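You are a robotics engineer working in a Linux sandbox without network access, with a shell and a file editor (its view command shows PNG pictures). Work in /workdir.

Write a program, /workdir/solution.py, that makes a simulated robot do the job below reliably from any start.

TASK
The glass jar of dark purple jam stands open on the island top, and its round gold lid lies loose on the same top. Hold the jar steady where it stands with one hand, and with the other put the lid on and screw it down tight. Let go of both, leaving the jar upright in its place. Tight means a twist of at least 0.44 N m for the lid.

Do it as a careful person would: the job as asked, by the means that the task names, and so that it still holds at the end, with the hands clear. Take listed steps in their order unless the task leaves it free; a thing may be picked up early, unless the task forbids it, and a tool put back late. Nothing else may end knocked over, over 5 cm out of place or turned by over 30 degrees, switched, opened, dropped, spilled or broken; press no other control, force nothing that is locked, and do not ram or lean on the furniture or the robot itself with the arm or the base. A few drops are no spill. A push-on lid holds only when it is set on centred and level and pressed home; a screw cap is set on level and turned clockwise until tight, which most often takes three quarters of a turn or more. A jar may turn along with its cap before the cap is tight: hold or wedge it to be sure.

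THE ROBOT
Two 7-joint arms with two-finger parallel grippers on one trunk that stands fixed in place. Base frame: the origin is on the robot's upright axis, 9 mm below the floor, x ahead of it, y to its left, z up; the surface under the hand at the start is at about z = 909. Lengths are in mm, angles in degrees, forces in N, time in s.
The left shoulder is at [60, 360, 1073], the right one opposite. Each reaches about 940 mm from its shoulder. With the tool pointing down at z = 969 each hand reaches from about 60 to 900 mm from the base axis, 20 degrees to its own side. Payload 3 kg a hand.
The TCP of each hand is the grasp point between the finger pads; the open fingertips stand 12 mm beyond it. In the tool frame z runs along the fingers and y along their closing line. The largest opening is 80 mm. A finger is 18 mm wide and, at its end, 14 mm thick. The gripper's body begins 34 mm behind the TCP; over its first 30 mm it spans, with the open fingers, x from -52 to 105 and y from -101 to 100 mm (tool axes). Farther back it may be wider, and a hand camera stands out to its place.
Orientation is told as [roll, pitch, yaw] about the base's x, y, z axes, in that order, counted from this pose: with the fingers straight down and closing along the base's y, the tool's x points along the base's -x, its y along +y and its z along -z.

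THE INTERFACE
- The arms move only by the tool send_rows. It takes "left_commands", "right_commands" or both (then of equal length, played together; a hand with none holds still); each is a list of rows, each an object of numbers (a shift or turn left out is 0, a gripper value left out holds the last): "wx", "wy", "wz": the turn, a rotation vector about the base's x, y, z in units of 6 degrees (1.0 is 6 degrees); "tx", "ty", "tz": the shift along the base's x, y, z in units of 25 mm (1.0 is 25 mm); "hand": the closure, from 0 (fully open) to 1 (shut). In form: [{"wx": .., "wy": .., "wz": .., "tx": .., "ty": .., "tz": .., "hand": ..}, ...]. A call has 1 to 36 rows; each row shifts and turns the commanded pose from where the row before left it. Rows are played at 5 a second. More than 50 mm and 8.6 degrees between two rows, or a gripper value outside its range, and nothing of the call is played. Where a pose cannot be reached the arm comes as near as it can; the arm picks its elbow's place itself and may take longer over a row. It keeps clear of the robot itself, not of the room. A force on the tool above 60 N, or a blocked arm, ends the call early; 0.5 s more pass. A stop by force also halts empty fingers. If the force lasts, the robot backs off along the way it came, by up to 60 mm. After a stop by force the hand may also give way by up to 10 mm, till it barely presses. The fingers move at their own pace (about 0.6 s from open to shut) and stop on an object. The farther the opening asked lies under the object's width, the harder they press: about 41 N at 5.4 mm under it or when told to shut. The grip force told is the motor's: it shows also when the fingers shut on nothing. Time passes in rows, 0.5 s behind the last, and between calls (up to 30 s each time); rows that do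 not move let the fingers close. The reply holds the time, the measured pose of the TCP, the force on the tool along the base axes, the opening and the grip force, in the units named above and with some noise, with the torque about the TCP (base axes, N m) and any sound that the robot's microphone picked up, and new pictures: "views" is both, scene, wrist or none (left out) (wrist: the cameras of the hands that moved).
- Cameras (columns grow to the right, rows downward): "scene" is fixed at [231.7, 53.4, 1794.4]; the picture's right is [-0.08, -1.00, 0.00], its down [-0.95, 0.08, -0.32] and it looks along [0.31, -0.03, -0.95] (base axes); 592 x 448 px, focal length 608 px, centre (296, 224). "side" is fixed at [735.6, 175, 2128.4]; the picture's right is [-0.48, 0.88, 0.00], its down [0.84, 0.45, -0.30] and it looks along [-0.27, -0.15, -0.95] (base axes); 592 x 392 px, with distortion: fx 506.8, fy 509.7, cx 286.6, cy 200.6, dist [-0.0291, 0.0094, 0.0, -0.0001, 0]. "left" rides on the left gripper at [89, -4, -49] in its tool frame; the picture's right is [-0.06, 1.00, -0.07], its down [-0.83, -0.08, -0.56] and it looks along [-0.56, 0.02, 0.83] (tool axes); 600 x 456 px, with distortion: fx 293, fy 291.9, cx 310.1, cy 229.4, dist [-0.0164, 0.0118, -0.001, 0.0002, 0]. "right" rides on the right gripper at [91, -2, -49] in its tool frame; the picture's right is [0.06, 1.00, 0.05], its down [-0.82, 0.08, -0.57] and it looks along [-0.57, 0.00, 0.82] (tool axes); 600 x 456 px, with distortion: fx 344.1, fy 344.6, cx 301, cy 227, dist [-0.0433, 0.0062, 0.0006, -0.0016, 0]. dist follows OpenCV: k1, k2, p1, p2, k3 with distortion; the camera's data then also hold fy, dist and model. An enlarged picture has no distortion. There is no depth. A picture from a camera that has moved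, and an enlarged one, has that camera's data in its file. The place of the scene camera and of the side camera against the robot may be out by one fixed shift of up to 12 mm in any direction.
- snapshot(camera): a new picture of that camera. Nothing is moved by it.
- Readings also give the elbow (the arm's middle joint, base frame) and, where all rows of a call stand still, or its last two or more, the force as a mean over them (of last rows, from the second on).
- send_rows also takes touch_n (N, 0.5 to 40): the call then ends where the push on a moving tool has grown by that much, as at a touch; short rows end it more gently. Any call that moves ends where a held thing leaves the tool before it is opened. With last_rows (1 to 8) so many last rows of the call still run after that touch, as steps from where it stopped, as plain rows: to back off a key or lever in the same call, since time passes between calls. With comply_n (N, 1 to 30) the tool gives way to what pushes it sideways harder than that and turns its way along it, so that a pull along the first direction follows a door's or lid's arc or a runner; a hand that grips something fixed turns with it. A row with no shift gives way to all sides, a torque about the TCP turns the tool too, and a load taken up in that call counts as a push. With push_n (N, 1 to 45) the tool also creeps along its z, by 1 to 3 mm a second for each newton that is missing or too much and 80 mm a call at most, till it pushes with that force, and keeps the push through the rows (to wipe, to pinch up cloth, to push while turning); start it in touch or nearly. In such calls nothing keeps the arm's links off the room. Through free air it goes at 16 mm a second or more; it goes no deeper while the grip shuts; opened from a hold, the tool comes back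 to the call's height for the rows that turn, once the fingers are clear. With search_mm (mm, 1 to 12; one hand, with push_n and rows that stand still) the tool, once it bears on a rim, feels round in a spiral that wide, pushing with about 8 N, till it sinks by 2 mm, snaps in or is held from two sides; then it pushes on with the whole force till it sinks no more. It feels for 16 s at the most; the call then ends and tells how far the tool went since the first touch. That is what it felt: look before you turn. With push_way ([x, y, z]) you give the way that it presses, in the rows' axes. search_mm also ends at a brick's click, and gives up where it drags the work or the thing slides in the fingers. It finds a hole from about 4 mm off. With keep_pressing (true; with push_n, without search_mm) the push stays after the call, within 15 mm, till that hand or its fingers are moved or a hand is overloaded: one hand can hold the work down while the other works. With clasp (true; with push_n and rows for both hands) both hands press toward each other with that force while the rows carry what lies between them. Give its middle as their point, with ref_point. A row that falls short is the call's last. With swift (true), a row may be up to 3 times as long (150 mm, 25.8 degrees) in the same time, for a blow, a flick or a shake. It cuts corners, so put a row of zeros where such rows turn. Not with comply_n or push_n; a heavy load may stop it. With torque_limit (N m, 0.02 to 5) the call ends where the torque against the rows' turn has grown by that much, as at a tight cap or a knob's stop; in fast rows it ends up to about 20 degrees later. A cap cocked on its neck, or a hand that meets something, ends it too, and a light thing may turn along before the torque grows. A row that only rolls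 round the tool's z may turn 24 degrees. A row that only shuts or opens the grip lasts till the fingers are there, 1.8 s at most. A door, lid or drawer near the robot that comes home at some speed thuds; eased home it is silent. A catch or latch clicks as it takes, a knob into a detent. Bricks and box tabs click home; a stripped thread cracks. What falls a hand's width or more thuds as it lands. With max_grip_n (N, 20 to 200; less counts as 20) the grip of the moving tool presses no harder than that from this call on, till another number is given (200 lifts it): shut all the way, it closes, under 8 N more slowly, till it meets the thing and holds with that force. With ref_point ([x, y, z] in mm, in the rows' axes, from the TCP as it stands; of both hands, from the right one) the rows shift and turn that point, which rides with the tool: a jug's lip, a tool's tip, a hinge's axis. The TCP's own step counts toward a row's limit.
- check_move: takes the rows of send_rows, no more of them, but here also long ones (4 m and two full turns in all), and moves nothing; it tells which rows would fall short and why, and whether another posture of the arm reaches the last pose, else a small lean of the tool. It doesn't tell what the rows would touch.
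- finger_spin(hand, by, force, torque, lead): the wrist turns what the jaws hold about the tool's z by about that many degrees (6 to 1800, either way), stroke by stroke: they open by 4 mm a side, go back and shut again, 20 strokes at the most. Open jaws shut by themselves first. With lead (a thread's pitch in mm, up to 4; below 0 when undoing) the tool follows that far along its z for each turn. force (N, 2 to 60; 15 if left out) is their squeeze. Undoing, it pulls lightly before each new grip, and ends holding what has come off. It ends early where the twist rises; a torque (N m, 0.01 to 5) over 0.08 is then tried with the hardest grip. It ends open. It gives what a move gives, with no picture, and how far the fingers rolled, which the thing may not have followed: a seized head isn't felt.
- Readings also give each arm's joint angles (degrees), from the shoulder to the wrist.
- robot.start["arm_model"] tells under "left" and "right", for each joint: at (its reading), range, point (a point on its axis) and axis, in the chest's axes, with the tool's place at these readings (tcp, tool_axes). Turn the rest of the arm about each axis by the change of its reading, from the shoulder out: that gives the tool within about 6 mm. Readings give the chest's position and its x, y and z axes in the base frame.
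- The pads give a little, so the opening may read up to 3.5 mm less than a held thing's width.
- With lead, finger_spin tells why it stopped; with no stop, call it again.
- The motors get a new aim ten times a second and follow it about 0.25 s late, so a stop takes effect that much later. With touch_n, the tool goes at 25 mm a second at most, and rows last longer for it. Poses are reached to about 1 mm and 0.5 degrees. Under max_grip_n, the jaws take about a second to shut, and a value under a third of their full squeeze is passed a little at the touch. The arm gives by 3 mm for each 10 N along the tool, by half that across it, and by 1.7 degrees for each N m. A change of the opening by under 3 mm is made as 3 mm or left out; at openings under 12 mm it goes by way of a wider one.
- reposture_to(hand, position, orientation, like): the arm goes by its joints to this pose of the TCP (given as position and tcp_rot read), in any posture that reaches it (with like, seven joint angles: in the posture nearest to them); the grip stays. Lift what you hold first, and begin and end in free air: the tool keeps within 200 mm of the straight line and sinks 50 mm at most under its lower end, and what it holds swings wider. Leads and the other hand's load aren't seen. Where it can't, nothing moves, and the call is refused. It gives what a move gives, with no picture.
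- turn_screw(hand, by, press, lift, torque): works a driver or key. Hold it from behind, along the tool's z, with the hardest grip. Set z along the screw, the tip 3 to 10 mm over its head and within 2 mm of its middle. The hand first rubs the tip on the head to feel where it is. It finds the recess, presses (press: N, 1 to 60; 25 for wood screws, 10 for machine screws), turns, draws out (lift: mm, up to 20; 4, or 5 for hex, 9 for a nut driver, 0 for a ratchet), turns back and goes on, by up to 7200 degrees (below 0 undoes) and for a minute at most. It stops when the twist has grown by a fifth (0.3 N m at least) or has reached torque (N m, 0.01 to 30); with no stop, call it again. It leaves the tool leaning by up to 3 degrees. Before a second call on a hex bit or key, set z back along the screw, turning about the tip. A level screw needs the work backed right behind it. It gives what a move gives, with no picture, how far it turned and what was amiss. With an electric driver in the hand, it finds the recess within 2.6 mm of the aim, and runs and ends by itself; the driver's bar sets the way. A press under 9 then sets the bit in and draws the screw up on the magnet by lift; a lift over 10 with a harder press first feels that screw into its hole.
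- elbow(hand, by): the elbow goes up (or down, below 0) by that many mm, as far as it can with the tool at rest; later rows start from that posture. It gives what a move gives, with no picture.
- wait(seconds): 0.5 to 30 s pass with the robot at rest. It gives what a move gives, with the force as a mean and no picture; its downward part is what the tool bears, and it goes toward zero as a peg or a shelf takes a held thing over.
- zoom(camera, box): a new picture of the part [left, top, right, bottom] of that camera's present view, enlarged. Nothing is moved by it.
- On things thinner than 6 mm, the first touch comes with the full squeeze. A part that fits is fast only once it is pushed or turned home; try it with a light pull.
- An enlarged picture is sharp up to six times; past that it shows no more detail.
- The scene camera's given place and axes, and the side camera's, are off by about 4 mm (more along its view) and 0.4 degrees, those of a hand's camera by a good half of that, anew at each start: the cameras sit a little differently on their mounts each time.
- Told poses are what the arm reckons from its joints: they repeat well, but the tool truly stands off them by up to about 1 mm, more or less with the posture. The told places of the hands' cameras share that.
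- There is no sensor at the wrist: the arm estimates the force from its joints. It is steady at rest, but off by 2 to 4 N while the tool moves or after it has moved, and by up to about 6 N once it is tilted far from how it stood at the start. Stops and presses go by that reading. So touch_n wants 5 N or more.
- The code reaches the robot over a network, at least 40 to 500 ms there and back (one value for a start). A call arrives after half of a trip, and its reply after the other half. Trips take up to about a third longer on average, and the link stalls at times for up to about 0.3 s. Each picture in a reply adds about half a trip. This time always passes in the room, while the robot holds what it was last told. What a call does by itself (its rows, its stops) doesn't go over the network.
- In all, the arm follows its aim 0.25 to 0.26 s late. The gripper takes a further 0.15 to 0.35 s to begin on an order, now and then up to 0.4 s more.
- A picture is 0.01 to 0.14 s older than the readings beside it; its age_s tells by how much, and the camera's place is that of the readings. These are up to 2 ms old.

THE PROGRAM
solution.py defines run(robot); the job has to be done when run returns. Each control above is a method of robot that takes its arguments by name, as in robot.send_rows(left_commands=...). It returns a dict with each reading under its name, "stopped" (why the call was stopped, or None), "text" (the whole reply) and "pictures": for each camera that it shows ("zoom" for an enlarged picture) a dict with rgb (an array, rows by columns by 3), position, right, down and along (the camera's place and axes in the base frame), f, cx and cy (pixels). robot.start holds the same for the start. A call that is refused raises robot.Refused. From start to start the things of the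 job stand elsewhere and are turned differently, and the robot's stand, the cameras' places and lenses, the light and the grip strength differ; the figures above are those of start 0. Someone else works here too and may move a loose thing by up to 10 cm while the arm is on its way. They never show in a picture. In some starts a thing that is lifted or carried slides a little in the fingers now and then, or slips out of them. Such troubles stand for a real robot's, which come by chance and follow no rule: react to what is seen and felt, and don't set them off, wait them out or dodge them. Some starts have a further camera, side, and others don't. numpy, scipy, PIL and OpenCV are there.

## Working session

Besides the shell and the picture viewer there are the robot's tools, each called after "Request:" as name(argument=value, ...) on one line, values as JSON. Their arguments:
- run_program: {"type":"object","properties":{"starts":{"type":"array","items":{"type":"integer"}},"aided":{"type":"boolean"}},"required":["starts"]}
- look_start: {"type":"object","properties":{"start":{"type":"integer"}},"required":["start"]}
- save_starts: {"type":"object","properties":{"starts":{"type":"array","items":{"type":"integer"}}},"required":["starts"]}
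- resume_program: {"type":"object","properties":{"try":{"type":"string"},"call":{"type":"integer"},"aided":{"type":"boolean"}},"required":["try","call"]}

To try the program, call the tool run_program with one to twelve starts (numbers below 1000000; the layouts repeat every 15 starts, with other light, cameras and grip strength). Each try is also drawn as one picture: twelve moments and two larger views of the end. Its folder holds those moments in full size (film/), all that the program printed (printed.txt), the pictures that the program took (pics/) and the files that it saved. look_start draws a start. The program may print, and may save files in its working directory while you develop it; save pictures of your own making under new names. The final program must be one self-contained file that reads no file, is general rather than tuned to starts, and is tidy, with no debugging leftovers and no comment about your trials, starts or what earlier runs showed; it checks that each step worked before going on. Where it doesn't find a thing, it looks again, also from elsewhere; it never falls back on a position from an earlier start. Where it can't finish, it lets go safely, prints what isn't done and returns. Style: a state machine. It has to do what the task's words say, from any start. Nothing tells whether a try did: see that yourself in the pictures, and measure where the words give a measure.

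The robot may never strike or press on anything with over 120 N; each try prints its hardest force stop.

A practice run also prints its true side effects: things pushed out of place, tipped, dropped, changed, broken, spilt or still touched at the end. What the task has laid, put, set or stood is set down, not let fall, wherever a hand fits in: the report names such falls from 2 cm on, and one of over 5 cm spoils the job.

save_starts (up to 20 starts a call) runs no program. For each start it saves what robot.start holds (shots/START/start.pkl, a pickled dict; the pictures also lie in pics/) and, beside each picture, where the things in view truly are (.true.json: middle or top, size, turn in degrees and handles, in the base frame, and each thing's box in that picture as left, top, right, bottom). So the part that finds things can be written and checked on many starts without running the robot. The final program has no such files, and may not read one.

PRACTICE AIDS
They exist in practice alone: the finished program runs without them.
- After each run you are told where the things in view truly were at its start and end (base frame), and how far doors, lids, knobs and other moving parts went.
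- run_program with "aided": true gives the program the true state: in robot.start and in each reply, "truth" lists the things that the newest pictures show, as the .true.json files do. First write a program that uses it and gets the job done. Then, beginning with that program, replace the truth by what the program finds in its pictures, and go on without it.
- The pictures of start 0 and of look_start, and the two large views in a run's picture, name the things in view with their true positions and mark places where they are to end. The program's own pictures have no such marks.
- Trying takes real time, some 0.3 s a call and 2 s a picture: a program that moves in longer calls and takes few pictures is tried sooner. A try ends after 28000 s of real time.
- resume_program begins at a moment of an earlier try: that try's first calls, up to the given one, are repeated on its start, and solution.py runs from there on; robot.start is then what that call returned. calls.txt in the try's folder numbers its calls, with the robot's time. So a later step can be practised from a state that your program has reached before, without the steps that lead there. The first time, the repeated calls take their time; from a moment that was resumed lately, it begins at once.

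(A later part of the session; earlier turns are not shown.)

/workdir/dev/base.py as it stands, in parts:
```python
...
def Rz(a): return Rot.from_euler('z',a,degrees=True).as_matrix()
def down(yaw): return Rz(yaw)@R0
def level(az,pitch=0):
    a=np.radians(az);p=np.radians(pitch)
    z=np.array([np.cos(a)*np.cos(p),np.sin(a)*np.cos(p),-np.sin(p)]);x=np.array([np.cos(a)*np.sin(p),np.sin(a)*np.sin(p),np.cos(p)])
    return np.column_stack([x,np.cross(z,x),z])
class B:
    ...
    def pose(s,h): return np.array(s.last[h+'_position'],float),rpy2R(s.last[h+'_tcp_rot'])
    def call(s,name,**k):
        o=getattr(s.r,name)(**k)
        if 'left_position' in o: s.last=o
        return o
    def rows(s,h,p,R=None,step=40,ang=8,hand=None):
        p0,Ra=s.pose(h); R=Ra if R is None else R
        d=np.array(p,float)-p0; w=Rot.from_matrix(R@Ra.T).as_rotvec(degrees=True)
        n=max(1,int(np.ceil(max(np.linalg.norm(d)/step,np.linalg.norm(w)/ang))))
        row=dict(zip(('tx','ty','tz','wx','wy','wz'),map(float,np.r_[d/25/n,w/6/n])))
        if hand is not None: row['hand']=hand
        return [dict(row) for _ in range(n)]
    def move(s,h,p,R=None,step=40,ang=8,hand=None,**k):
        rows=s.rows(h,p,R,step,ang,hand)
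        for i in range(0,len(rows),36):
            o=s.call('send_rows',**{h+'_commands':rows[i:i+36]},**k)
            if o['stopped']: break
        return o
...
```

View /workdir/tmp/a.jpg

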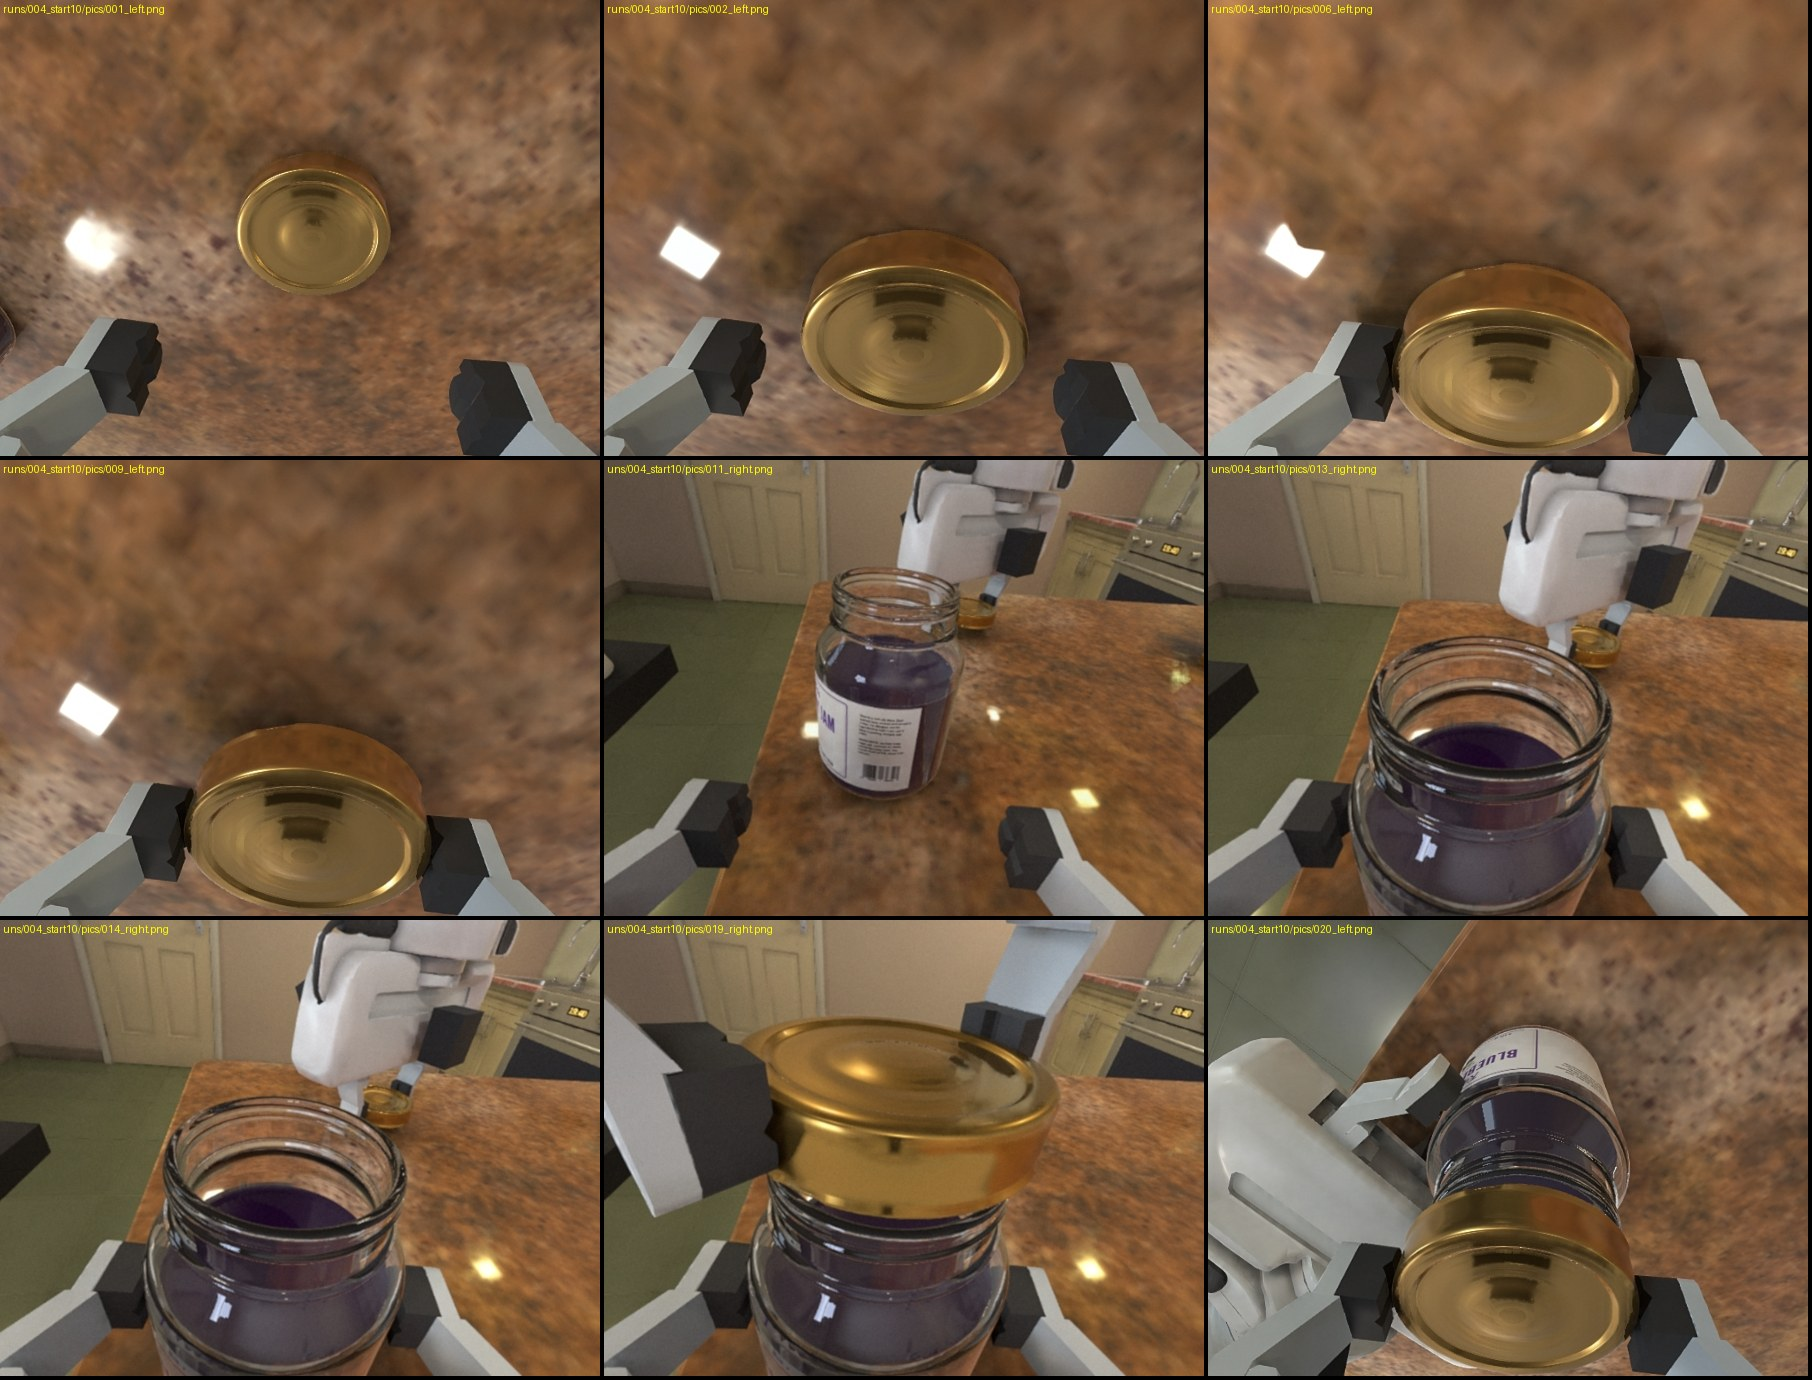

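```bash
cd /workdir; cat > dev/e6.py <<'E'
def find(o,n):
    T=o['truth']; T=T['things'] if isinstance(T,dict) else T
    return next((t for t in T if t['name']==n),None)
SG={'left':1,'right':-1}
def slack(h,p):
    r=np.hypot(p[0]-60,p[1]-SG[h]*360)-88; return 719-np.hypot(r,p[2]+207-1073)
def bearing(h,p): return np.degrees(np.arctan2(p[1]-SG[h]*360,p[0]-60))
def run(robot):
    P=[]
    try: main(robot,P)
    finally: pickle.dump(P,open('P.pkl','wb'))
def main(robot,P):
    b=B(robot); S={}
    def upd(o):
        for k,n in(('j','blueberry jam jar'),('l','lid')):
            t=find(o,n)
            if t: S[k]=t
    def pic(tag,cam):
        o=robot.snapshot(camera=cam); upd(o)
        P.append(dict(o['pictures'][cam],tag=tag,cam=cam,pose=b.pose(cam) if cam in SG else None,jar=S['j'],lid=S['l'],w=b.last.get(cam+'_width')))
        l,j=S['l'],S['j']; print(f"{b.last['time']:6.1f} {tag} {cam}",'lid',l['centre'],l['tilt'],l['yaw'],'| jar',j['centre'],j['yaw'],j['tilt'])
    def extra(o): return [l[:110] for l in o['text'].split('\n') if not l.startswith(('left','right','time','chest','head'))]
    def sh(tag,h): o=b.last; print(f"{o['time']:6.1f}   {tag}",h,o[h+'_position'],o[h+'_tcp_rot'],o[h+'_force'],o[h+'_moment'],o[h+'_width'],o[h+'_finger_force'],extra(o))
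    def both(pl,yl,pr,yr):
        n=max(len(b.rows('left',pl,down(yl))),len(b.rows('right',pr,down(yr))))
        k={}
        for h,p,y in(('left',pl,yl),('right',pr,yr)):
            r=b.rows(h,p,down(y)); k[h+'_commands']=[{a:v*len(r)/n for a,v in r[0].items()}]*n+[{}]
        b.call('send_rows',**k)
    upd(robot.start)
    for c,p in robot.start['pictures'].items(): P.append(dict(p,tag='start',cam=c,pose=b.pose(c) if c in SG else None,jar=S['j'],lid=S['l']))
    both([400,150,1330],0,[400,-150,1330],0); pic('A','left'); pic('A','right')
    both([450,330,1300],-15,[450,-330,1300],15); pic('B','left'); pic('B','right')
    zt,top=S['j']['foot_top_z']
    def J(): return np.array(S['j']['centre'][:2])
    def L(): return np.array(S['l']['centre'][:2])
    sc={h:min(slack(h,[*J(),top+35]),60)+(100 if slack(h,[*L(),zt+50])>10 else 0)-(1000 if slack(h,[*J(),top+35])<15 else 0) for h in SG}
    cap=max(sc,key=sc.get); hold='left' if cap=='right' else 'right'
    def pick(h):
        def cost(y):
            q=Rz(y)[:2,:2].T@(J()-L())
            cl=min(np.hypot(max(abs(q[0])-30,0),max(abs(q[1])-102,0)),np.hypot(max(abs(q[0]+28)-82,0),max(abs(q[1])-20,0)))-S['j']['size'][0]/2
            return abs(y-(bearing(h,L())-SG[h]*20))+10*max(0,30-cl)
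        for i in range(3):
            l=L(); y=min(np.arange(-130,131,5),key=cost)
            b.move(h,[*l,zt+150]-Rz(bearing(h,l))[:,0]*50,down(y),hand=0); pic('lid_hi',h)
            if np.linalg.norm(L()-l)>3: continue
            b.move(h,[*l,zt+70]-Rz(bearing(h,l))[:,0]*10,down(y),step=25); pic('lid_mid',h)
            if np.linalg.norm(L()-l)>3: continue
            b.move(h,[*l,zt+35],down(y),step=15); pic('lid_lo',h)
            if np.linalg.norm(L()-l)>3: continue
            break
        b.move(h,[*l,zt+20],down(y),step=5)
        b.move(h,[*l,zt+5],down(y),step=1.5,touch_n=6); sh('touch %.1f'%(b.pose(h)[0][2]-zt),h)
        b.move(h,[*l,b.pose(h)[0][2]+1.5],down(y))
        b.call('send_rows',**{h+'_commands':[{'hand':1}]}); sh('grip',h); pic('lid_grip',h)
        b.move(h,[*l,zt+30],down(y),step=8); sh('lift',h); pic('lid_lift',h)
    if slack(cap,[*L(),zt+50])<=10:
        pick(hold)
        spot=L()-Rz(bearing(cap,L()))[:2,0]*(40-slack(cap,[*L(),zt+50]))
        b.move(hold,[*spot,zt+30],step=15); sh('relay',hold)
        b.move(hold,[*spot,zt+5],step=1.5,touch_n=6); sh('relay down',hold)
        b.call('send_rows',**{hold+'_commands':[{'hand':0}]})
        b.move(hold,[*spot,zt+150]); pic('relay',hold)
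        b.move(hold,[450,SG[hold]*330,1300],down(-15*SG[hold]))
    pick(cap)
    az=bearing(hold,J())-SG[hold]*45
    yc=az+180*SG[hold]
    wait=J()+Rz(az)[:2,0]*130
    while slack(cap,[*wait,top+40])<20: wait-=Rz(bearing(cap,wait))[:2,0]*10
    up=L()
    while slack(cap,[*up,top+40])<10: up-=Rz(bearing(cap,up))[:2,0]*5
    b.move(cap,[*up,top+40],step=25); sh('up',cap); pic('lid_up',cap)
    b.move(cap,[*wait,top+40],down(yc+45),step=25); sh('wait',cap); pic('lid_wait',cap)
    R=level(az); D=S['j']['size'][0]; off=max(11,12+np.sqrt(max(0,(D/2)**2-39**2))-3); zh=zt+max(58,.6*(top-zt))
    for i in range(3):
        j=J(); g=np.array([*j,zh])-R[:,2]*off; pre=g-R[:,2]*80
        b.move(hold,pre+[0,0,130]-R[:,2]*50,R); pic('jar_hi',hold)
        if np.linalg.norm(J()-j)>3: continue
        b.move(hold,pre,R,step=20); pic('jar_pre',hold)
        if np.linalg.norm(J()-j)>3: continue
        b.move(hold,g-R[:,2]*40,R,step=12); pic('jar_near',hold)
        if np.linalg.norm(J()-j)>3: continue
        break
    b.move(hold,g,R,step=8); sh('at',hold)
    b.call('send_rows',**{hold+'_commands':[{'hand':1}]}); sh('hold',hold); pic('jar_held',hold)
    b.move(cap,[*J(),top+35],down(yc+45),step=20); sh('above',cap); pic('lid_above',cap); pic('lid_above',hold)
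    if b.last[cap+'_width']<30: print('LOST'); b.move(cap,[450,SG[cap]*150,1300],down(0),hand=0); pic('lost',cap); pic('lost','scene'); return
    b.move(cap,[*J(),top+22],down(yc+45),step=5)
    b.move(cap,[*J(),top],down(yc+45),step=1.2,touch_n=6); sh('on %.1f'%(b.pose(cap)[0][2]-top),cap)
    if b.pose(cap)[0][2]>top+9:
        b.call('send_rows',**{cap+'_commands':[{}]*3},push_n=8,search_mm=6); sh('search',cap)
    pic('seated',cap); pic('seated',hold)
    z=b.pose(cap)[0][2]
    for k in range(7):
        o=b.call('send_rows',**{cap+'_commands':[{'wz':-1}]*15},push_n=6,torque_limit=0.6); sh('turn',cap)
        if o['stopped']: break
        p,_=b.pose(cap)
        b.call('send_rows',**{cap+'_commands':[{'hand':0}]})
        b.move(cap,[*p[:2],z-k-1],down(yc+45))
        b.call('send_rows',**{cap+'_commands':[{'hand':1}]})
    for k in range(5):
        o=b.call('send_rows',**{cap+'_commands':[{'wz':-1/6}]*2+[{}]*4}); sh('tight',cap); sh('     ',hold)
        if o[cap+'_moment'][2]>1: break
    pic('tight',hold)
    b.call('send_rows',**{cap+'_commands':[{'hand':0}]})
    p,_=b.pose(cap); b.move(cap,p+[0,0,40],step=10); pic('end',cap)
    b.call('send_rows',**{hold+'_commands':[{'hand':0}]})
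    b.move(hold,pre,R,step=10); pic('end',hold)
E
cat dev/base.py dev/e6.py > solution.py
```

```text
(no output)
```

Request:
run_program(starts=[0,1,7,8,11,12], aided=true)

```text
start 0: the program ran to its end; ended at 87 s after 63 calls; force stops 0; side effects: none; picture: runs/007_start0/film.png
truly, at the start (base frame, mm): blueberry jam jar middle [493.0, -34.0, 963.0], turned 61.0 degrees; felt pad middle [750.0, -286.0, 911.0], turned -76.0 degrees; lid middle [643.0, 129.0, 917.0], turned -34.0 degrees; felt pad middle [775.0, -263.0, 911.0], turned -2.0 degrees; felt pad backing card middle [782.0, -280.0, 910.0], turned -48.0 degrees; felt pad middle [773.0, -311.0, 911.0], turned -39.0 degrees; felt pad middle [797.0, -288.0, 911.0], turned 35.0 degrees; left island drawer middle [633.0, -63.0, 755.0], slid to 0.0 (shut 0.0, open 329.0)
truly, at the end (base frame, mm): blueberry jam jar middle [494.0, -34.0, 963.0], turned 62.0 degrees; lid middle [494.0, -34.0, 1013.0], turned 42.0 degrees; left island drawer middle [633.0, -63.0, 755.0], slid to 0.0 (shut 0.0, open 329.0); felt pad middle [750.0, -286.0, 911.0], turned -76.0 degrees; felt pad middle [775.0, -263.0, 911.0], turned -2.0 degrees; felt pad backing card middle [782.0, -280.0, 910.0], turned -48.0 degrees; felt pad middle [773.0, -311.0, 911.0], turned -39.0 degrees; felt pad middle [797.0, -288.0, 911.0], turned 35.0 degrees; jewelled tray foot middle [884.0, 73.0, 944.0], turned -80.0 degrees
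truly, parts that move: left island drawer slides from 0 (shut) to 329 (open) mm: 0 at the start, 0 to 0 on the way, 0 at the end
d right lid [511.0, 95.0, 1050.0] 0 -47.0 | jar [493.0, -34.0, 963.0] 61.0 0
  34.4   above left [492.7, -35.0, 1052.2] [0.0, 0.2, -53.0] [0.0, -0.3, -1.6] [0.11, 0.06, 0.03] 62.6 40.9 []
  34.4 lid_above left lid [492.0, -35.0, 1045.0] 0 -47.0 | jar [493.0, -34.0, 963.0] 61.0 0
  34.4 lid_above right lid [492.0, -35.0, 1045.0] 0 -47.0 | jar [493.0, -34.0, 963.0] 61.0 0
  40.2   on 6.4 left [493.1, -33.5, 1023.4] [0.0, -0.2, -53.3] [-0.6, -0.5, 0.9] [0.15, 0.15, -0.18] 62.6 41.6 ['stopped in row 19 (left hand): the force on the tool changed by as much as was asked; the commanded pose now l']
  40.2 seated left lid [493.0, -34.0, 1016.0] 0 -48.0 | jar [493.0, -34.0, 963.0] 62.0 0
  40.2 seated right lid [493.0, -34.0, 1016.0] 0 -48.0 | jar [493.0, -34.0, 963.0] 62.0 0
  45.2   turn left [493.3, -33.9, 1022.2] [0.0, -0.1, -143.1] [-1.9, 0.9, 6.6] [0.41, 0.16, -0.11] 62.6 41.2 []
  55.1   turn left [493.6, -33.9, 1017.6] [0.1, -0.3, -143.1] [-1.1, 0.4, 6.8] [0.3, 0.31, 0.0] 62.7 40.3 []
  65.0   turn left [493.5, -34.0, 1016.4] [-0.1, 0.0, -143.0] [-0.8, 0.8, 8.8] [0.35, -0.02, 0.19] 62.6 40.7 []
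  72.7   turn left [493.9, -34.0, 1015.9] [0.0, -0.2, -59.1] [-0.1, -0.2, 0.5] [-0.04, 0.15, 0.21] 62.1 38.2 ['stopped in row 3 (left hand): the torque grew by the amount asked; the commanded pose is now the measured one']
  74.5   tight left [493.8, -33.9, 1015.8] [0.0, -0.2, -60.9] [-0.4, -0.9, -1.4] [0.14, 0.03, -0.07] 62.1 38.5 []
  74.5         right [491.9, -44.4, 973.6] [130.4, 90.0, 31.3] [-0.2, 3.5, 2.6] [-0.36, -0.36, 0.08] 72.6 40.1 []
  76.3   tight left [494.2, -34.0, 1015.8] [0.0, -0.2, -62.0] [0.3, -0.5, -0.1] [-0.08, 0.1, 0.49] 62.1 38.2 []
  76.3         right [491.9, -44.2, 973.5] [146.5, 90.0, 46.4] [-0.9, 2.3, 1.4] [0.06, -0.1, -0.41] 72.6 39.9 []
  78.1   tight left [494.2, -34.0, 1015.8] [0.0, -0.2, -63.1] [1.3, -2.1, -0.8] [-0.3, 0.12, 0.99] 62.1 38.4 []
  78.1         right [491.8, -44.2, 973.5] [147.6, 89.9, 46.7] [-2.0, 3.6, 2.5] [0.02, -0.21, -0.92] 72.6 40.8 []
  79.9   tight left [494.0, -34.0, 1015.9] [-0.1, -0.3, -64.3] [3.2, -3.4, -0.2] [0.08, 0.11, 1.56] 62.1 38.1 []
  79.9         right [491.5, -44.2, 973.5] [141.7, 89.9, 39.9] [-3.0, 3.8, 3.1] [-0.25, -0.31, -1.39] 72.6 40.4 []
  79.9 tight right lid [494.0, -34.0, 1013.0] 0 39.0 | jar [494.0, -34.0, 963.0] 59.0 0
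  83.0 end left lid [494.0, -34.0, 1013.0] 0 42.0 | jar [494.0, -34.0, 963.0] 62.0 0
  86.7 end right lid [494.0, -34.0, 1013.0] 0 42.0 | jar [494.0, -34.0, 963.0] 62.0 0

start 1: the program ran to its end; ended at 104 s after 62 calls; force stops 0; side effects: none; picture: runs/007_start1/film.png
truly, at the start (base frame, mm): blueberry jam jar middle [588.0, -295.0, 934.0], turned -60.0 degrees; lid middle [577.0, 167.0, 892.0], turned -123.0 degrees; jewelled tray foot middle [901.0, 103.0, 919.0], turned -76.0 degrees
truly, at the end (base frame, mm): blueberry jam jar middle [582.0, -298.0, 934.0], turned -61.0 degrees; lid middle [582.0, -298.0, 980.0], turned 30.0 degrees; felt pad backing card middle [816.0, -220.0, 886.0], turned -51.0 degrees; bare wooden block middle [794.0, -351.0, 904.0], turned -73.0 degrees; left island drawer middle [662.0, -49.0, 733.0], slid to 0.0 (shut 0.0, open 326.0); bare wooden block middle [831.0, -413.0, 904.0], turned -92.0 degrees; gold wooden block middle [910.0, -307.0, 904.0], turned -105.0 degrees; rhinestone strip middle [802.0, -525.0, 887.0], turned -40.0 degrees; rhinestone strip middle [794.0, -534.0, 887.0], turned -40.0 degrees; gem backing card middle [792.0, -536.0, 886.0], turned -40.0 degrees; rhinestone strip middle [786.0, -543.0, 887.0], turned -40.0 degrees; rhinestone strip middle [779.0, -553.0, 887.0], turned -40.0 degrees; rhinestone strip middle [771.0, -562.0, 887.0], turned -40.0 degrees; small mirror tile middle [863.0, -531.0, 886.0], turned -86.0 degrees; jewelled tray foot middle [1004.0, -226.0, 919.0], turned -74.0 degrees; jewelled tray foot middle [901.0, 103.0, 919.0], turned -76.0 degrees
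truly, parts that move: left island drawer slides from 0 (shut) to 326 (open) mm: 0 at the start, 0 to 0 on the way, 0 at the end
] -60.0 0
  34.8   at left [589.2, -283.6, 943.5] [-143.5, 89.6, -59.6] [-2.5, 1.2, 0.8] [0.09, -0.19, 0.41] 79.9 0.0 []
  36.5   hold left [589.0, -283.9, 943.9] [-150.5, 89.6, -66.5] [-2.1, 1.4, 0.6] [0.11, -0.13, 0.35] 67.0 61.9 []
  36.5 jar_held left lid [575.0, -426.0, 1017.0] 0 -60.0 | jar [587.0, -295.0, 934.0] -60.0 0
  38.6   above right [587.0, -294.9, 1017.5] [0.1, -0.2, 129.0] [-1.8, -0.6, 0.8] [0.16, -0.19, 0.0] 56.6 61.6 []
  38.6 lid_above right lid [588.0, -296.0, 1011.0] 0 -59.0 | jar [587.0, -295.0, 934.0] -60.0 0
  38.6 lid_above left lid [588.0, -296.0, 1011.0] 0 -59.0 | jar [587.0, -295.0, 934.0] -60.0 0
  42.9   on 13.1 right [588.0, -294.8, 996.1] [0.1, 0.0, 129.0] [-0.1, -0.8, 1.2] [0.08, -0.02, 0.01] 56.6 61.9 ['stopped in row 12 (right hand): the force on the tool changed by as much as was asked; the commanded pose now ']
  60.4   search right [584.4, -296.3, 988.7] [0.3, 0.4, 128.0] [-0.1, 2.4, 9.0] [-0.33, 0.26, 0.04] 56.6 61.5 ['the right tool went since the first touch: [-2.7, -2.1, -0.1]']
  60.4 seated right lid [585.0, -297.0, 982.0] 0 -60.0 | jar [585.0, -297.0, 934.0] -59.0 0
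  60.4 seated left lid [585.0, -297.0, 982.0] 0 -60.0 | jar [585.0, -297.0, 934.0] -59.0 0
  64.2   turn right [585.1, -296.3, 987.8] [0.2, 0.1, 38.3] [5.6, 1.0, 5.6] [0.07, 0.2, -0.04] 56.6 61.7 []
  75.0   turn right [584.1, -297.4, 983.4] [-0.3, -0.3, 38.8] [4.0, 1.4, 6.5] [0.21, 0.29, -0.03] 56.6 61.8 []
  85.7   turn right [583.2, -298.2, 983.0] [0.1, -0.2, 39.3] [4.6, 4.8, 7.4] [-0.03, 0.17, 0.19] 56.6 61.6 []
  94.0   turn right [581.2, -298.7, 982.2] [-0.1, -0.1, 124.3] [-0.1, -1.1, 2.1] [0.11, 0.12, 0.02] 57.0 62.1 ['stopped in row 3 (right hand): the torque grew by the amount asked; the commanded pose is now the measured one']
  95.8   tight right [581.1, -298.6, 982.2] [-0.2, 0.0, 123.3] [0.0, -0.4, 2.6] [0.04, 0.12, 0.61] 57.0 62.1 []
  95.8         left [583.6, -286.8, 943.9] [-126.3, 89.4, -44.7] [-1.9, -0.3, -0.7] [-0.17, -0.07, -0.11] 66.6 60.2 []
  97.5   tight right [580.9, -298.5, 982.2] [-0.1, 0.0, 122.3] [-1.9, 1.7, 2.6] [-0.01, 0.21, 1.05] 57.0 62.6 []
  97.5         left [583.5, -286.7, 943.9] [-125.3, 89.5, -44.5] [-0.7, -1.1, 0.2] [-0.08, -0.07, -0.54] 66.6 59.8 []
  97.5 tight left lid [581.0, -298.0, 980.0] 0 27.0 | jar [581.0, -298.0, 934.0] -62.0 0
 100.2 end right lid [582.0, -298.0, 980.0] 0 30.0 | jar [582.0, -298.0, 934.0] -61.0 0
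 103.9 end left lid [582.0, -298.0, 980.0] 0 30.0 | jar [582.0, -298.0, 934.0] -61.0 0

start 7: the program ran to its end; ended at 125 s after 82 calls; force stops 0; side effects: none; picture: runs/007_start7/film.png
truly, at the start (base frame, mm): blueberry jam jar middle [754.0, -110.0, 1011.0], turned 141.0 degrees; lid middle [663.0, 201.0, 962.0], turned -107.0 degrees; felt pad middle [766.0, -256.0, 957.0], turned -128.0 degrees; felt pad middle [792.0, -231.0, 957.0], turned -165.0 degrees; felt pad middle [790.0, -281.0, 957.0], turned -54.0 degrees; felt pad backing card middle [799.0, -264.0, 955.0], turned -137.0 degrees; felt pad middle [816.0, -256.0, 957.0], turned -91.0 degrees; bare wooden block middle [770.0, -443.0, 975.0], turned -155.0 degrees
truly, at the end (base frame, mm): blueberry jam jar middle [751.0, -112.0, 1011.0], turned 140.0 degrees; lid middle [751.0, -112.0, 1063.0], turned 62.0 degrees; felt pad middle [766.0, -256.0, 957.0], turned -128.0 degrees; felt pad backing card middle [799.0, -264.0, 955.0], turned -137.0 degrees; felt pad middle [790.0, -281.0, 957.0], turned -54.0 degrees; left island drawer middle [706.0, -46.0, 790.0], slid to 0.0 (shut 0.0, open 351.0); jewelled tray foot middle [970.0, 105.0, 991.0], turned -79.0 degrees; felt pad middle [1035.0, 19.0, 973.0], turned 147.0 degrees; felt pad middle [1014.0, 112.0, 973.0], turned 110.0 degrees; bare wooden block middle [880.0, -373.0, 975.0], turned -128.0 degrees; gold wooden block middle [969.0, -352.0, 975.0], turned -32.0 degrees; bare wooden block middle [770.0, -443.0, 975.0], turned -155.0 degrees; jewelled tray foot middle [1064.0, -254.0, 991.0], turned -77.0 degrees; felt pad middle [1087.0, -148.0, 973.0], turned -176.0 degrees; marble tray middle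 [1105.0, -51.0, 963.0], turned -75.0 degrees; marble care sticker middle [1114.0, -80.0, 971.0], turned 106.0 degrees
truly, parts that move: left island drawer slides from 0 (shut) to 351 (open) mm: 0 at the start, 0 to 0 on the way, 0 at the end
t lid [780.0, -238.0, 1099.0] 0 -26.0 | jar [753.0, -110.0, 1011.0] 141.0 0
  59.4   above right [752.6, -109.7, 1101.4] [-0.1, -0.1, 146.1] [0.2, -0.7, -1.5] [0.16, -0.05, 0.12] 65.3 30.0 []
  59.4 lid_above right lid [753.0, -111.0, 1095.0] 0 -26.0 | jar [753.0, -110.0, 1011.0] 141.0 0
  59.4 lid_above left lid [753.0, -111.0, 1095.0] 0 -26.0 | jar [753.0, -110.0, 1011.0] 141.0 0
  64.3   on 10.0 right [753.5, -110.5, 1076.0] [-0.3, 0.0, 146.1] [-0.4, 0.9, -1.6] [0.16, -0.15, 0.16] 65.3 30.1 ['stopped in row 15 (right hand): the force on the tool changed by as much as was asked; the commanded pose now ']
  81.5   search right [751.6, -111.9, 1071.7] [0.0, -0.1, 146.6] [-0.2, -1.3, 5.9] [0.49, -0.25, 0.02] 65.1 29.7 ['the right tool went since the first touch: [-2.1, -1.5, -3.9]']
  81.5 seated right lid [752.0, -112.0, 1066.0] 0 -27.0 | jar [752.0, -112.0, 1011.0] 141.0 0
  81.5 seated left lid [752.0, -112.0, 1066.0] 0 -27.0 | jar [752.0, -112.0, 1011.0] 141.0 0
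  85.3   turn right [751.8, -111.6, 1070.7] [-0.1, -0.6, 56.9] [4.2, 2.8, 5.1] [0.24, -0.23, 0.09] 65.1 29.3 []
  95.4   turn right [751.8, -111.7, 1065.6] [0.4, -0.1, 56.0] [1.9, 2.0, 5.4] [0.36, -0.15, 0.15] 65.1 30.0 []
 105.4   turn right [751.5, -112.0, 1064.1] [0.0, 0.0, 56.0] [3.3, 2.1, 3.3] [0.1, 0.0, 0.14] 65.3 30.1 []
 113.5   turn right [750.2, -111.6, 1063.2] [0.1, 0.5, 141.7] [1.6, 0.4, -0.8] [0.23, -0.09, 0.15] 65.6 30.0 ['stopped in row 3 (right hand): the torque grew by the amount asked; the commanded pose is now the measured one']
 115.3   tight right [750.4, -111.9, 1063.1] [-0.1, 0.5, 139.4] [0.4, -1.9, 0.3] [0.09, 0.25, 0.29] 65.6 29.8 []
 115.3         left [749.4, -100.9, 1021.1] [-178.4, 89.8, -78.8] [-2.5, -1.0, -0.5] [-0.26, -0.26, 0.24] 75.6 29.8 []
 117.1   tight right [750.6, -111.8, 1063.1] [0.1, 0.5, 138.2] [-0.7, -1.2, -1.0] [0.42, -0.2, 0.74] 65.6 30.0 []
 117.1         left [749.7, -100.8, 1021.1] [162.3, 89.8, -98.7] [-1.4, -1.1, -0.3] [-0.39, -0.12, 0.03] 75.6 29.8 []
 118.8   tight right [750.3, -111.7, 1063.0] [0.1, 0.5, 137.3] [-1.5, -1.1, -1.1] [0.22, -0.12, 1.1] 65.6 29.9 []
 118.8         left [749.5, -100.7, 1021.1] [153.0, 89.8, -108.8] [0.9, -1.4, -0.5] [0.09, -0.32, -0.33] 75.6 30.1 []
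 118.8 tight left lid [751.0, -112.0, 1063.0] 0 60.0 | jar [751.0, -112.0, 1011.0] 138.0 0
 121.3 end right lid [751.0, -112.0, 1063.0] 0 62.0 | jar [751.0, -112.0, 1011.0] 140.0 0
 124.7 end left lid [751.0, -112.0, 1063.0] 0 62.0 | jar [751.0, -112.0, 1011.0] 140.0 0

start 8: the program ran to its end; ended at 98 s after 60 calls; force stops 0; side effects: none; picture: runs/007_start8/film.png
truly, at the start (base frame, mm): blueberry jam jar middle [700.0, -50.0, 1011.0], turned 148.0 degrees; lid middle [600.0, 191.0, 961.0], turned -62.0 degrees; felt pad middle [796.0, -221.0, 955.0], turned -101.0 degrees; felt pad middle [808.0, -187.0, 955.0], turned -138.0 degrees; bare wooden block middle [798.0, -329.0, 973.0], turned -56.0 degrees; felt pad middle [829.0, -233.0, 955.0], turned -27.0 degrees; felt pad backing card middle [829.0, -213.0, 953.0], turned -110.0 degrees; felt pad middle [841.0, -199.0, 955.0], turned -64.0 degrees
truly, at the end (base frame, mm): blueberry jam jar middle [700.0, -49.0, 1011.0], turned 147.0 degrees; lid middle [700.0, -49.0, 1064.0], turned 108.0 degrees; felt pad middle [808.0, -187.0, 955.0], turned -138.0 degrees; left island drawer middle [673.0, -29.0, 788.0], slid to 0.0 (shut 0.0, open 352.0); felt pad middle [796.0, -221.0, 955.0], turned -101.0 degrees; felt pad middle [841.0, -199.0, 955.0], turned -64.0 degrees; felt pad backing card middle [829.0, -213.0, 953.0], turned -110.0 degrees; jewelled tray foot middle [933.0, 130.0, 990.0], turned -77.0 degrees; felt pad middle [829.0, -233.0, 955.0], turned -27.0 degrees; felt pad middle [977.0, 139.0, 971.0], turned 112.0 degrees; felt pad middle [1001.0, 46.0, 971.0], turned 149.0 degrees; bare wooden block middle [798.0, -329.0, 973.0], turned -56.0 degrees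; felt pad middle [1058.0, -119.0, 971.0], turned -174.0 degrees; jewelled tray foot middle [1038.0, -226.0, 990.0], turned -75.0 degrees; marble tray middle [1073.0, -22.0, 961.0], turned -73.0 degrees; marble care sticker middle [1083.0, -50.0, 970.0], turned 107.0 degrees
truly, parts that move: left island drawer slides from 0 (shut) to 352 (open) mm: 0 at the start, 0 to 0 on the way, 0 at the end
   above right [700.4, -51.3, 1103.0] [0.1, -0.2, 147.5] [-0.1, -2.4, 0.3] [0.19, 0.05, 0.04] 66.7 30.9 []
  37.4 lid_above right lid [700.0, -51.0, 1093.0] 0 19.0 | jar [700.0, -51.0, 1011.0] 148.0 0
  37.4 lid_above left lid [700.0, -51.0, 1093.0] 0 19.0 | jar [700.0, -51.0, 1011.0] 148.0 0
  42.7   on 9.6 right [700.0, -50.7, 1077.6] [-0.1, 0.1, 147.2] [-0.9, -0.8, 0.1] [0.04, -0.03, 0.11] 66.7 31.2 ['stopped in row 16 (right hand): the force on the tool changed by as much as was asked; the commanded pose now ']
  59.9   search right [700.9, -48.2, 1077.5] [-0.1, 0.1, 147.2] [0.8, -2.4, 6.3] [0.03, 0.02, 0.04] 66.7 31.3 ['the right tool went since the first touch: [0.9, 2.4, -0.1]']
  59.9 seated right lid [700.0, -48.0, 1068.0] 0 18.0 | jar [700.0, -48.0, 1011.0] 148.0 0
  59.9 seated left lid [700.0, -48.0, 1068.0] 0 18.0 | jar [700.0, -48.0, 1011.0] 148.0 0
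  63.7   turn right [701.0, -49.0, 1076.2] [0.0, -0.1, 57.4] [-2.0, -1.9, 5.5] [-0.14, 0.02, 0.13] 66.7 31.4 []
  74.0   turn right [701.1, -47.7, 1070.3] [-0.3, -0.2, 57.4] [2.9, -2.0, 6.2] [-0.19, 0.16, 0.12] 67.9 32.0 []
  84.4   turn right [701.2, -47.7, 1070.6] [0.0, 0.1, 60.3] [-1.5, 1.1, 0.8] [-0.12, -0.18, -0.35] 66.7 32.1 ['stopped in row 15 (right hand): the torque grew by the amount asked; the commanded pose is now the measured on']
  86.2   tight right [701.1, -47.7, 1070.6] [0.0, 0.1, 59.2] [-1.4, -0.7, 0.0] [0.05, -0.03, 0.37] 66.7 32.2 []
  86.2         left [695.8, -29.7, 1021.8] [73.6, 90.0, 174.7] [-1.4, 2.8, -0.3] [0.02, -0.28, -0.36] 77.5 31.5 []
  88.0   tight right [700.8, -47.7, 1070.6] [0.0, 0.1, 57.7] [-0.4, -0.6, -0.6] [0.12, -0.01, 0.6] 66.7 32.1 []
  88.0         left [695.6, -29.7, 1021.8] [89.3, 90.0, -170.2] [-0.5, 3.9, -0.6] [-0.05, -0.21, -0.59] 77.5 31.6 []
  89.8   tight right [700.7, -47.8, 1070.6] [0.0, 0.1, 55.9] [-0.3, -0.2, -0.5] [0.04, 0.06, 0.61] 66.7 31.4 []
  89.8         left [695.5, -29.7, 1021.8] [77.6, 90.0, 178.1] [-1.0, 3.9, -0.9] [0.09, -0.12, -0.59] 77.5 32.2 []
  91.6   tight right [700.9, -47.8, 1070.6] [0.0, 0.1, 54.2] [-3.2, -0.1, 0.2] [0.06, -0.04, 1.03] 66.7 32.3 []
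  91.6         left [695.8, -29.6, 1021.8] [88.8, 90.0, -171.2] [1.1, 3.1, 0.9] [0.17, -0.27, -1.03] 77.5 32.0 []
  91.6 tight left lid [699.0, -49.0, 1064.0] 0 106.0 | jar [699.0, -49.0, 1011.0] 145.0 0
  94.3 end right lid [700.0, -49.0, 1064.0] 0 108.0 | jar [700.0, -49.0, 1011.0] 147.0 0
  97.9 end left lid [700.0, -49.0, 1064.0] 0 108.0 | jar [700.0, -49.0, 1011.0] 147.0 0

start 11: the program ran to its end; ended at 113 s after 65 calls; force stops 0; side effects: none; picture: runs/007_start11/film.png
truly, at the start (base frame, mm): blueberry jam jar middle [522.0, -380.0, 908.0], turned 39.0 degrees; lid middle [624.0, 17.0, 867.0], turned -43.0 degrees; jewelled tray foot middle [922.0, -26.0, 894.0], turned -82.0 degrees
truly, at the end (base frame, mm): blueberry jam jar middle [522.0, -380.0, 908.0], turned 33.0 degrees; lid middle [522.0, -380.0, 951.0], turned 106.0 degrees; felt pad middle [702.0, -366.0, 863.0], turned -95.0 degrees; felt pad middle [731.0, -353.0, 863.0], turned -21.0 degrees; felt pad middle [715.0, -395.0, 863.0], turned -58.0 degrees; felt pad backing card middle [732.0, -370.0, 861.0], turned -67.0 degrees; felt pad middle [744.0, -383.0, 863.0], turned 16.0 degrees; bare wooden block middle [779.0, -450.0, 879.0], turned -66.0 degrees; bare wooden block middle [750.0, -546.0, 879.0], turned -88.0 degrees; gem backing card middle [804.0, -649.0, 861.0], turned -115.0 degrees
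truly, parts that move: left island drawer slides from 0 (shut) to 316 (open) mm: 0 at the start, 0 to 0 on the way, 0 at the end; right island drawer slides from 0 (shut) to 316 (open) mm: 0 at the start, 0 to 0 on the way, 0 at the end
nd): the force on the tool changed by as much as was asked; the commanded pose now ']
  59.2   search right [521.1, -378.8, 960.4] [0.2, 0.4, 122.0] [-1.4, -0.3, -0.3] [-0.05, -0.12, 0.03] 53.6 56.7 ['the right tool went since the first touch: [-1.2, 1.7, -6.9]', 'stopped in row 3 (right hand): it sank and bears again, or is held from two sides; the commanded pose is now t']
  59.2 seated right lid [522.0, -380.0, 954.0] 0 22.0 | jar [522.0, -380.0, 908.0] 39.0 0
  59.2 seated left lid [522.0, -380.0, 954.0] 0 22.0 | jar [522.0, -380.0, 908.0] 39.0 0
  64.1   turn right [522.0, -378.7, 959.7] [0.1, 0.4, 32.4] [-0.3, -0.2, 5.2] [-0.03, 0.01, 0.08] 53.6 56.3 []
  75.1   turn right [522.0, -378.8, 955.6] [0.0, -0.2, 31.9] [1.4, 0.8, 4.2] [-0.13, 0.06, 0.0] 54.3 57.6 []
  85.9   turn right [521.7, -378.9, 954.5] [-0.1, 0.2, 32.3] [-1.9, 0.4, 5.0] [-0.11, 0.02, 0.49] 53.8 57.6 []
  94.3   turn right [520.6, -378.6, 954.4] [0.1, 0.2, 115.5] [-0.7, 0.1, 0.4] [0.06, -0.15, -0.04] 54.0 57.1 ['stopped in row 3 (right hand): the torque grew by the amount asked; the commanded pose is now the measured one']
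  96.3   tight right [520.5, -378.6, 954.4] [0.2, 0.2, 114.3] [-1.8, -0.3, -0.8] [0.12, -0.13, 0.34] 54.0 57.0 []
  96.3         left [524.3, -368.8, 919.4] [9.6, 90.0, 85.2] [2.5, 2.4, 0.3] [-0.15, 0.55, -0.44] 62.9 53.5 []
  98.3   tight right [520.5, -378.6, 954.4] [0.2, 0.2, 112.3] [-0.2, -0.1, -0.1] [0.07, -0.1, 0.33] 54.0 56.7 []
  98.3         left [524.3, -368.7, 919.4] [5.1, 90.0, 80.7] [1.8, 3.1, 0.7] [-0.17, 0.62, -0.41] 62.9 53.5 []
 100.4   tight right [520.4, -378.6, 954.6] [0.3, 0.2, 110.9] [-0.1, -0.2, 0.1] [0.05, 0.02, 0.68] 54.0 57.6 []
 100.4         left [524.1, -368.7, 919.4] [10.3, 90.0, 85.3] [2.6, 2.6, 0.4] [-0.13, 0.53, -0.74] 62.9 53.3 []
 102.4   tight right [520.7, -378.3, 954.8] [0.3, 0.2, 109.0] [-1.9, -1.0, 0.3] [-0.08, -0.1, 0.67] 53.9 56.8 []
 102.4         left [524.3, -368.2, 919.8] [45.1, 90.0, 120.1] [2.5, 3.9, 1.1] [-0.14, 0.55, -0.78] 62.9 52.9 []
 104.4   tight right [520.4, -378.4, 954.7] [0.3, 0.1, 107.0] [-2.6, 2.3, 1.3] [-0.07, -0.02, 0.69] 53.8 55.5 []
 104.4         left [524.2, -368.5, 919.7] [12.0, 89.8, 87.0] [2.8, 2.8, 0.6] [-0.05, 0.51, -0.79] 62.9 53.5 []
 104.4 tight left lid [521.0, -380.0, 951.0] 0 104.0 | jar [521.0, -380.0, 908.0] 32.0 0
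 108.0 end right lid [522.0, -380.0, 951.0] 0 106.0 | jar [522.0, -380.0, 908.0] 33.0 0
 112.1 end left lid [522.0, -380.0, 951.0] 0 106.0 | jar [522.0, -380.0, 908.0] 33.0 0

start 12: the program ran to its end; ended at 86 s after 55 calls; force stops 0; side effects: none; picture: runs/007_start12/film.png
truly, at the start (base frame, mm): blueberry jam jar middle [718.0, -61.0, 1030.0], turned -12.0 degrees; felt pad middle [696.0, -344.0, 979.0], turned -108.0 degrees; felt pad middle [702.0, -381.0, 979.0], turned -71.0 degrees; felt pad middle [731.0, -338.0, 979.0], turned -34.0 degrees; felt pad backing card middle [728.0, -358.0, 977.0], turned -80.0 degrees; felt pad middle [738.0, -375.0, 979.0], turned 3.0 degrees; bare wooden block middle [730.0, -488.0, 998.0], turned -62.0 degrees; lid middle [704.0, 74.0, 984.0], turned -93.0 degrees; bare wooden block middle [692.0, -564.0, 998.0], turned -109.0 degrees; gold wooden block middle [878.0, -454.0, 998.0], turned -112.0 degrees
truly, at the end (base frame, mm): blueberry jam jar middle [717.0, -59.0, 1030.0], turned -12.0 degrees; lid middle [717.0, -59.0, 1081.0], turned -115.0 degrees; jewelled tray foot middle [936.0, -12.0, 1014.0], turned -84.0 degrees; left island drawer middle [655.0, -139.0, 810.0], slid to 0.0 (shut 0.0, open 356.0); felt pad middle [981.0, -10.0, 995.0], turned 104.0 degrees; felt pad middle [994.0, -105.0, 995.0], turned 141.0 degrees; felt pad middle [731.0, -338.0, 979.0], turned -34.0 degrees; felt pad middle [696.0, -344.0, 979.0], turned -108.0 degrees; felt pad backing card middle [728.0, -358.0, 977.0], turned -80.0 degrees; felt pad middle [738.0, -375.0, 979.0], turned 3.0 degrees; felt pad middle [702.0, -381.0, 979.0], turned -71.0 degrees; felt pad middle [1082.0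, 2.0, 995.0], turned -7.0 degrees; felt pad middle [1079.0, -91.0, 995.0], turned 30.0 degrees; marble tray middle [1058.0, -183.0, 986.0], turned -81.0 degrees; marble care sticker middle [1064.0, -213.0, 994.0], turned 100.0 degrees; felt pad middle [1030.0, -279.0, 995.0], turned 178.0 degrees
truly, parts that move: left island drawer slides from 0 (shut) to 356 (open) mm: 0 at the start, 0 to 0 on the way, 0 at the end
0] -12.0 0
  35.2   at left [715.3, -50.3, 1039.3] [149.8, 89.6, -107.5] [0.6, 0.0, -0.8] [-0.27, -0.5, 0.02] 80.1 0.2 []
  36.7   hold left [715.1, -50.3, 1039.6] [145.9, 89.6, -111.4] [-0.5, -0.1, -0.2] [-0.11, -0.5, 0.14] 72.3 40.0 []
  36.7 jar_held left lid [747.0, -189.0, 1115.0] 0 -1.0 | jar [717.0, -61.0, 1030.0] -12.0 0
  38.9   above right [717.8, -61.8, 1117.4] [0.1, -0.1, 147.3] [0.2, -1.2, -0.5] [0.05, 0.12, -0.14] 61.2 39.3 []
  38.9 lid_above right lid [719.0, -63.0, 1111.0] 0 -1.0 | jar [717.0, -61.0, 1030.0] -12.0 0
  38.9 lid_above left lid [718.0, -63.0, 1111.0] 0 -1.0 | jar [717.0, -61.0, 1030.0] -12.0 0
  43.7   on 12.7 right [716.9, -60.5, 1094.7] [0.1, -0.1, 147.3] [1.0, 0.1, 0.4] [-0.1, 0.37, 0.19] 61.2 40.0 ['stopped in row 13 (right hand): the force on the tool changed by as much as was asked; the commanded pose now ']
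  61.3   search right [714.8, -58.1, 1088.6] [-0.6, 0.8, 147.3] [8.9, -6.2, 6.7] [-0.1, 0.13, 0.06] 60.9 38.0 ['the right tool went since the first touch: [-1.6, 2.0, 0.3]']
  61.3 seated right lid [715.0, -59.0, 1082.0] 1 -5.0 | jar [716.0, -59.0, 1030.0] -11.0 1
  61.3 seated left lid [715.0, -59.0, 1082.0] 1 -5.0 | jar [716.0, -59.0, 1030.0] -11.0 1
  65.3   turn right [714.9, -58.2, 1087.4] [-1.2, -0.2, 57.6] [7.4, -4.6, 5.1] [-0.65, -0.36, 0.1] 60.9 38.2 []
  73.8   turn right [711.6, -51.6, 1082.6] [-0.3, 0.4, 127.2] [-2.9, 0.0, 0.1] [0.1, -0.09, 0.0] 61.2 38.4 ['stopped in row 6 (right hand): the torque grew by the amount asked; the commanded pose is now the measured one']
  75.6   tight right [711.5, -51.7, 1082.6] [-0.3, 0.5, 125.4] [-1.5, 2.1, 1.0] [0.17, 0.12, 0.06] 61.2 38.7 []
  75.6         left [715.8, -48.9, 1038.7] [121.6, 88.3, -137.1] [1.3, -2.9, 0.1] [-0.33, 0.01, 0.03] 72.0 38.5 []
  77.5   tight right [711.4, -51.6, 1082.7] [-0.3, 0.4, 124.0] [-0.4, 1.1, -0.1] [-0.01, 0.01, 0.66] 61.2 38.5 []
  77.5         left [715.5, -48.9, 1038.8] [115.1, 88.0, -144.5] [2.4, -1.6, 0.7] [-0.07, 0.14, -0.68] 72.0 38.2 []
  79.3   tight right [711.6, -51.5, 1082.7] [-0.5, 0.5, 122.9] [-4.3, 0.7, 0.3] [0.11, -0.56, 1.04] 61.2 38.7 []
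  79.3         left [715.6, -48.7, 1038.8] [111.1, 87.9, -149.1] [1.2, 0.0, 0.5] [-0.36, 0.15, -0.8] 72.0 39.2 []
  79.3 tight left lid [717.0, -60.0, 1081.0] 1 -116.0 | jar [716.0, -60.0, 1030.0] -14.0 1
  82.2 end right lid [717.0, -60.0, 1081.0] 0 -115.0 | jar [717.0, -60.0, 1030.0] -12.0 0
  85.8 end left lid [717.0, -59.0, 1081.0] 0 -115.0 | jar [717.0, -59.0, 1030.0] -12.0 0
```

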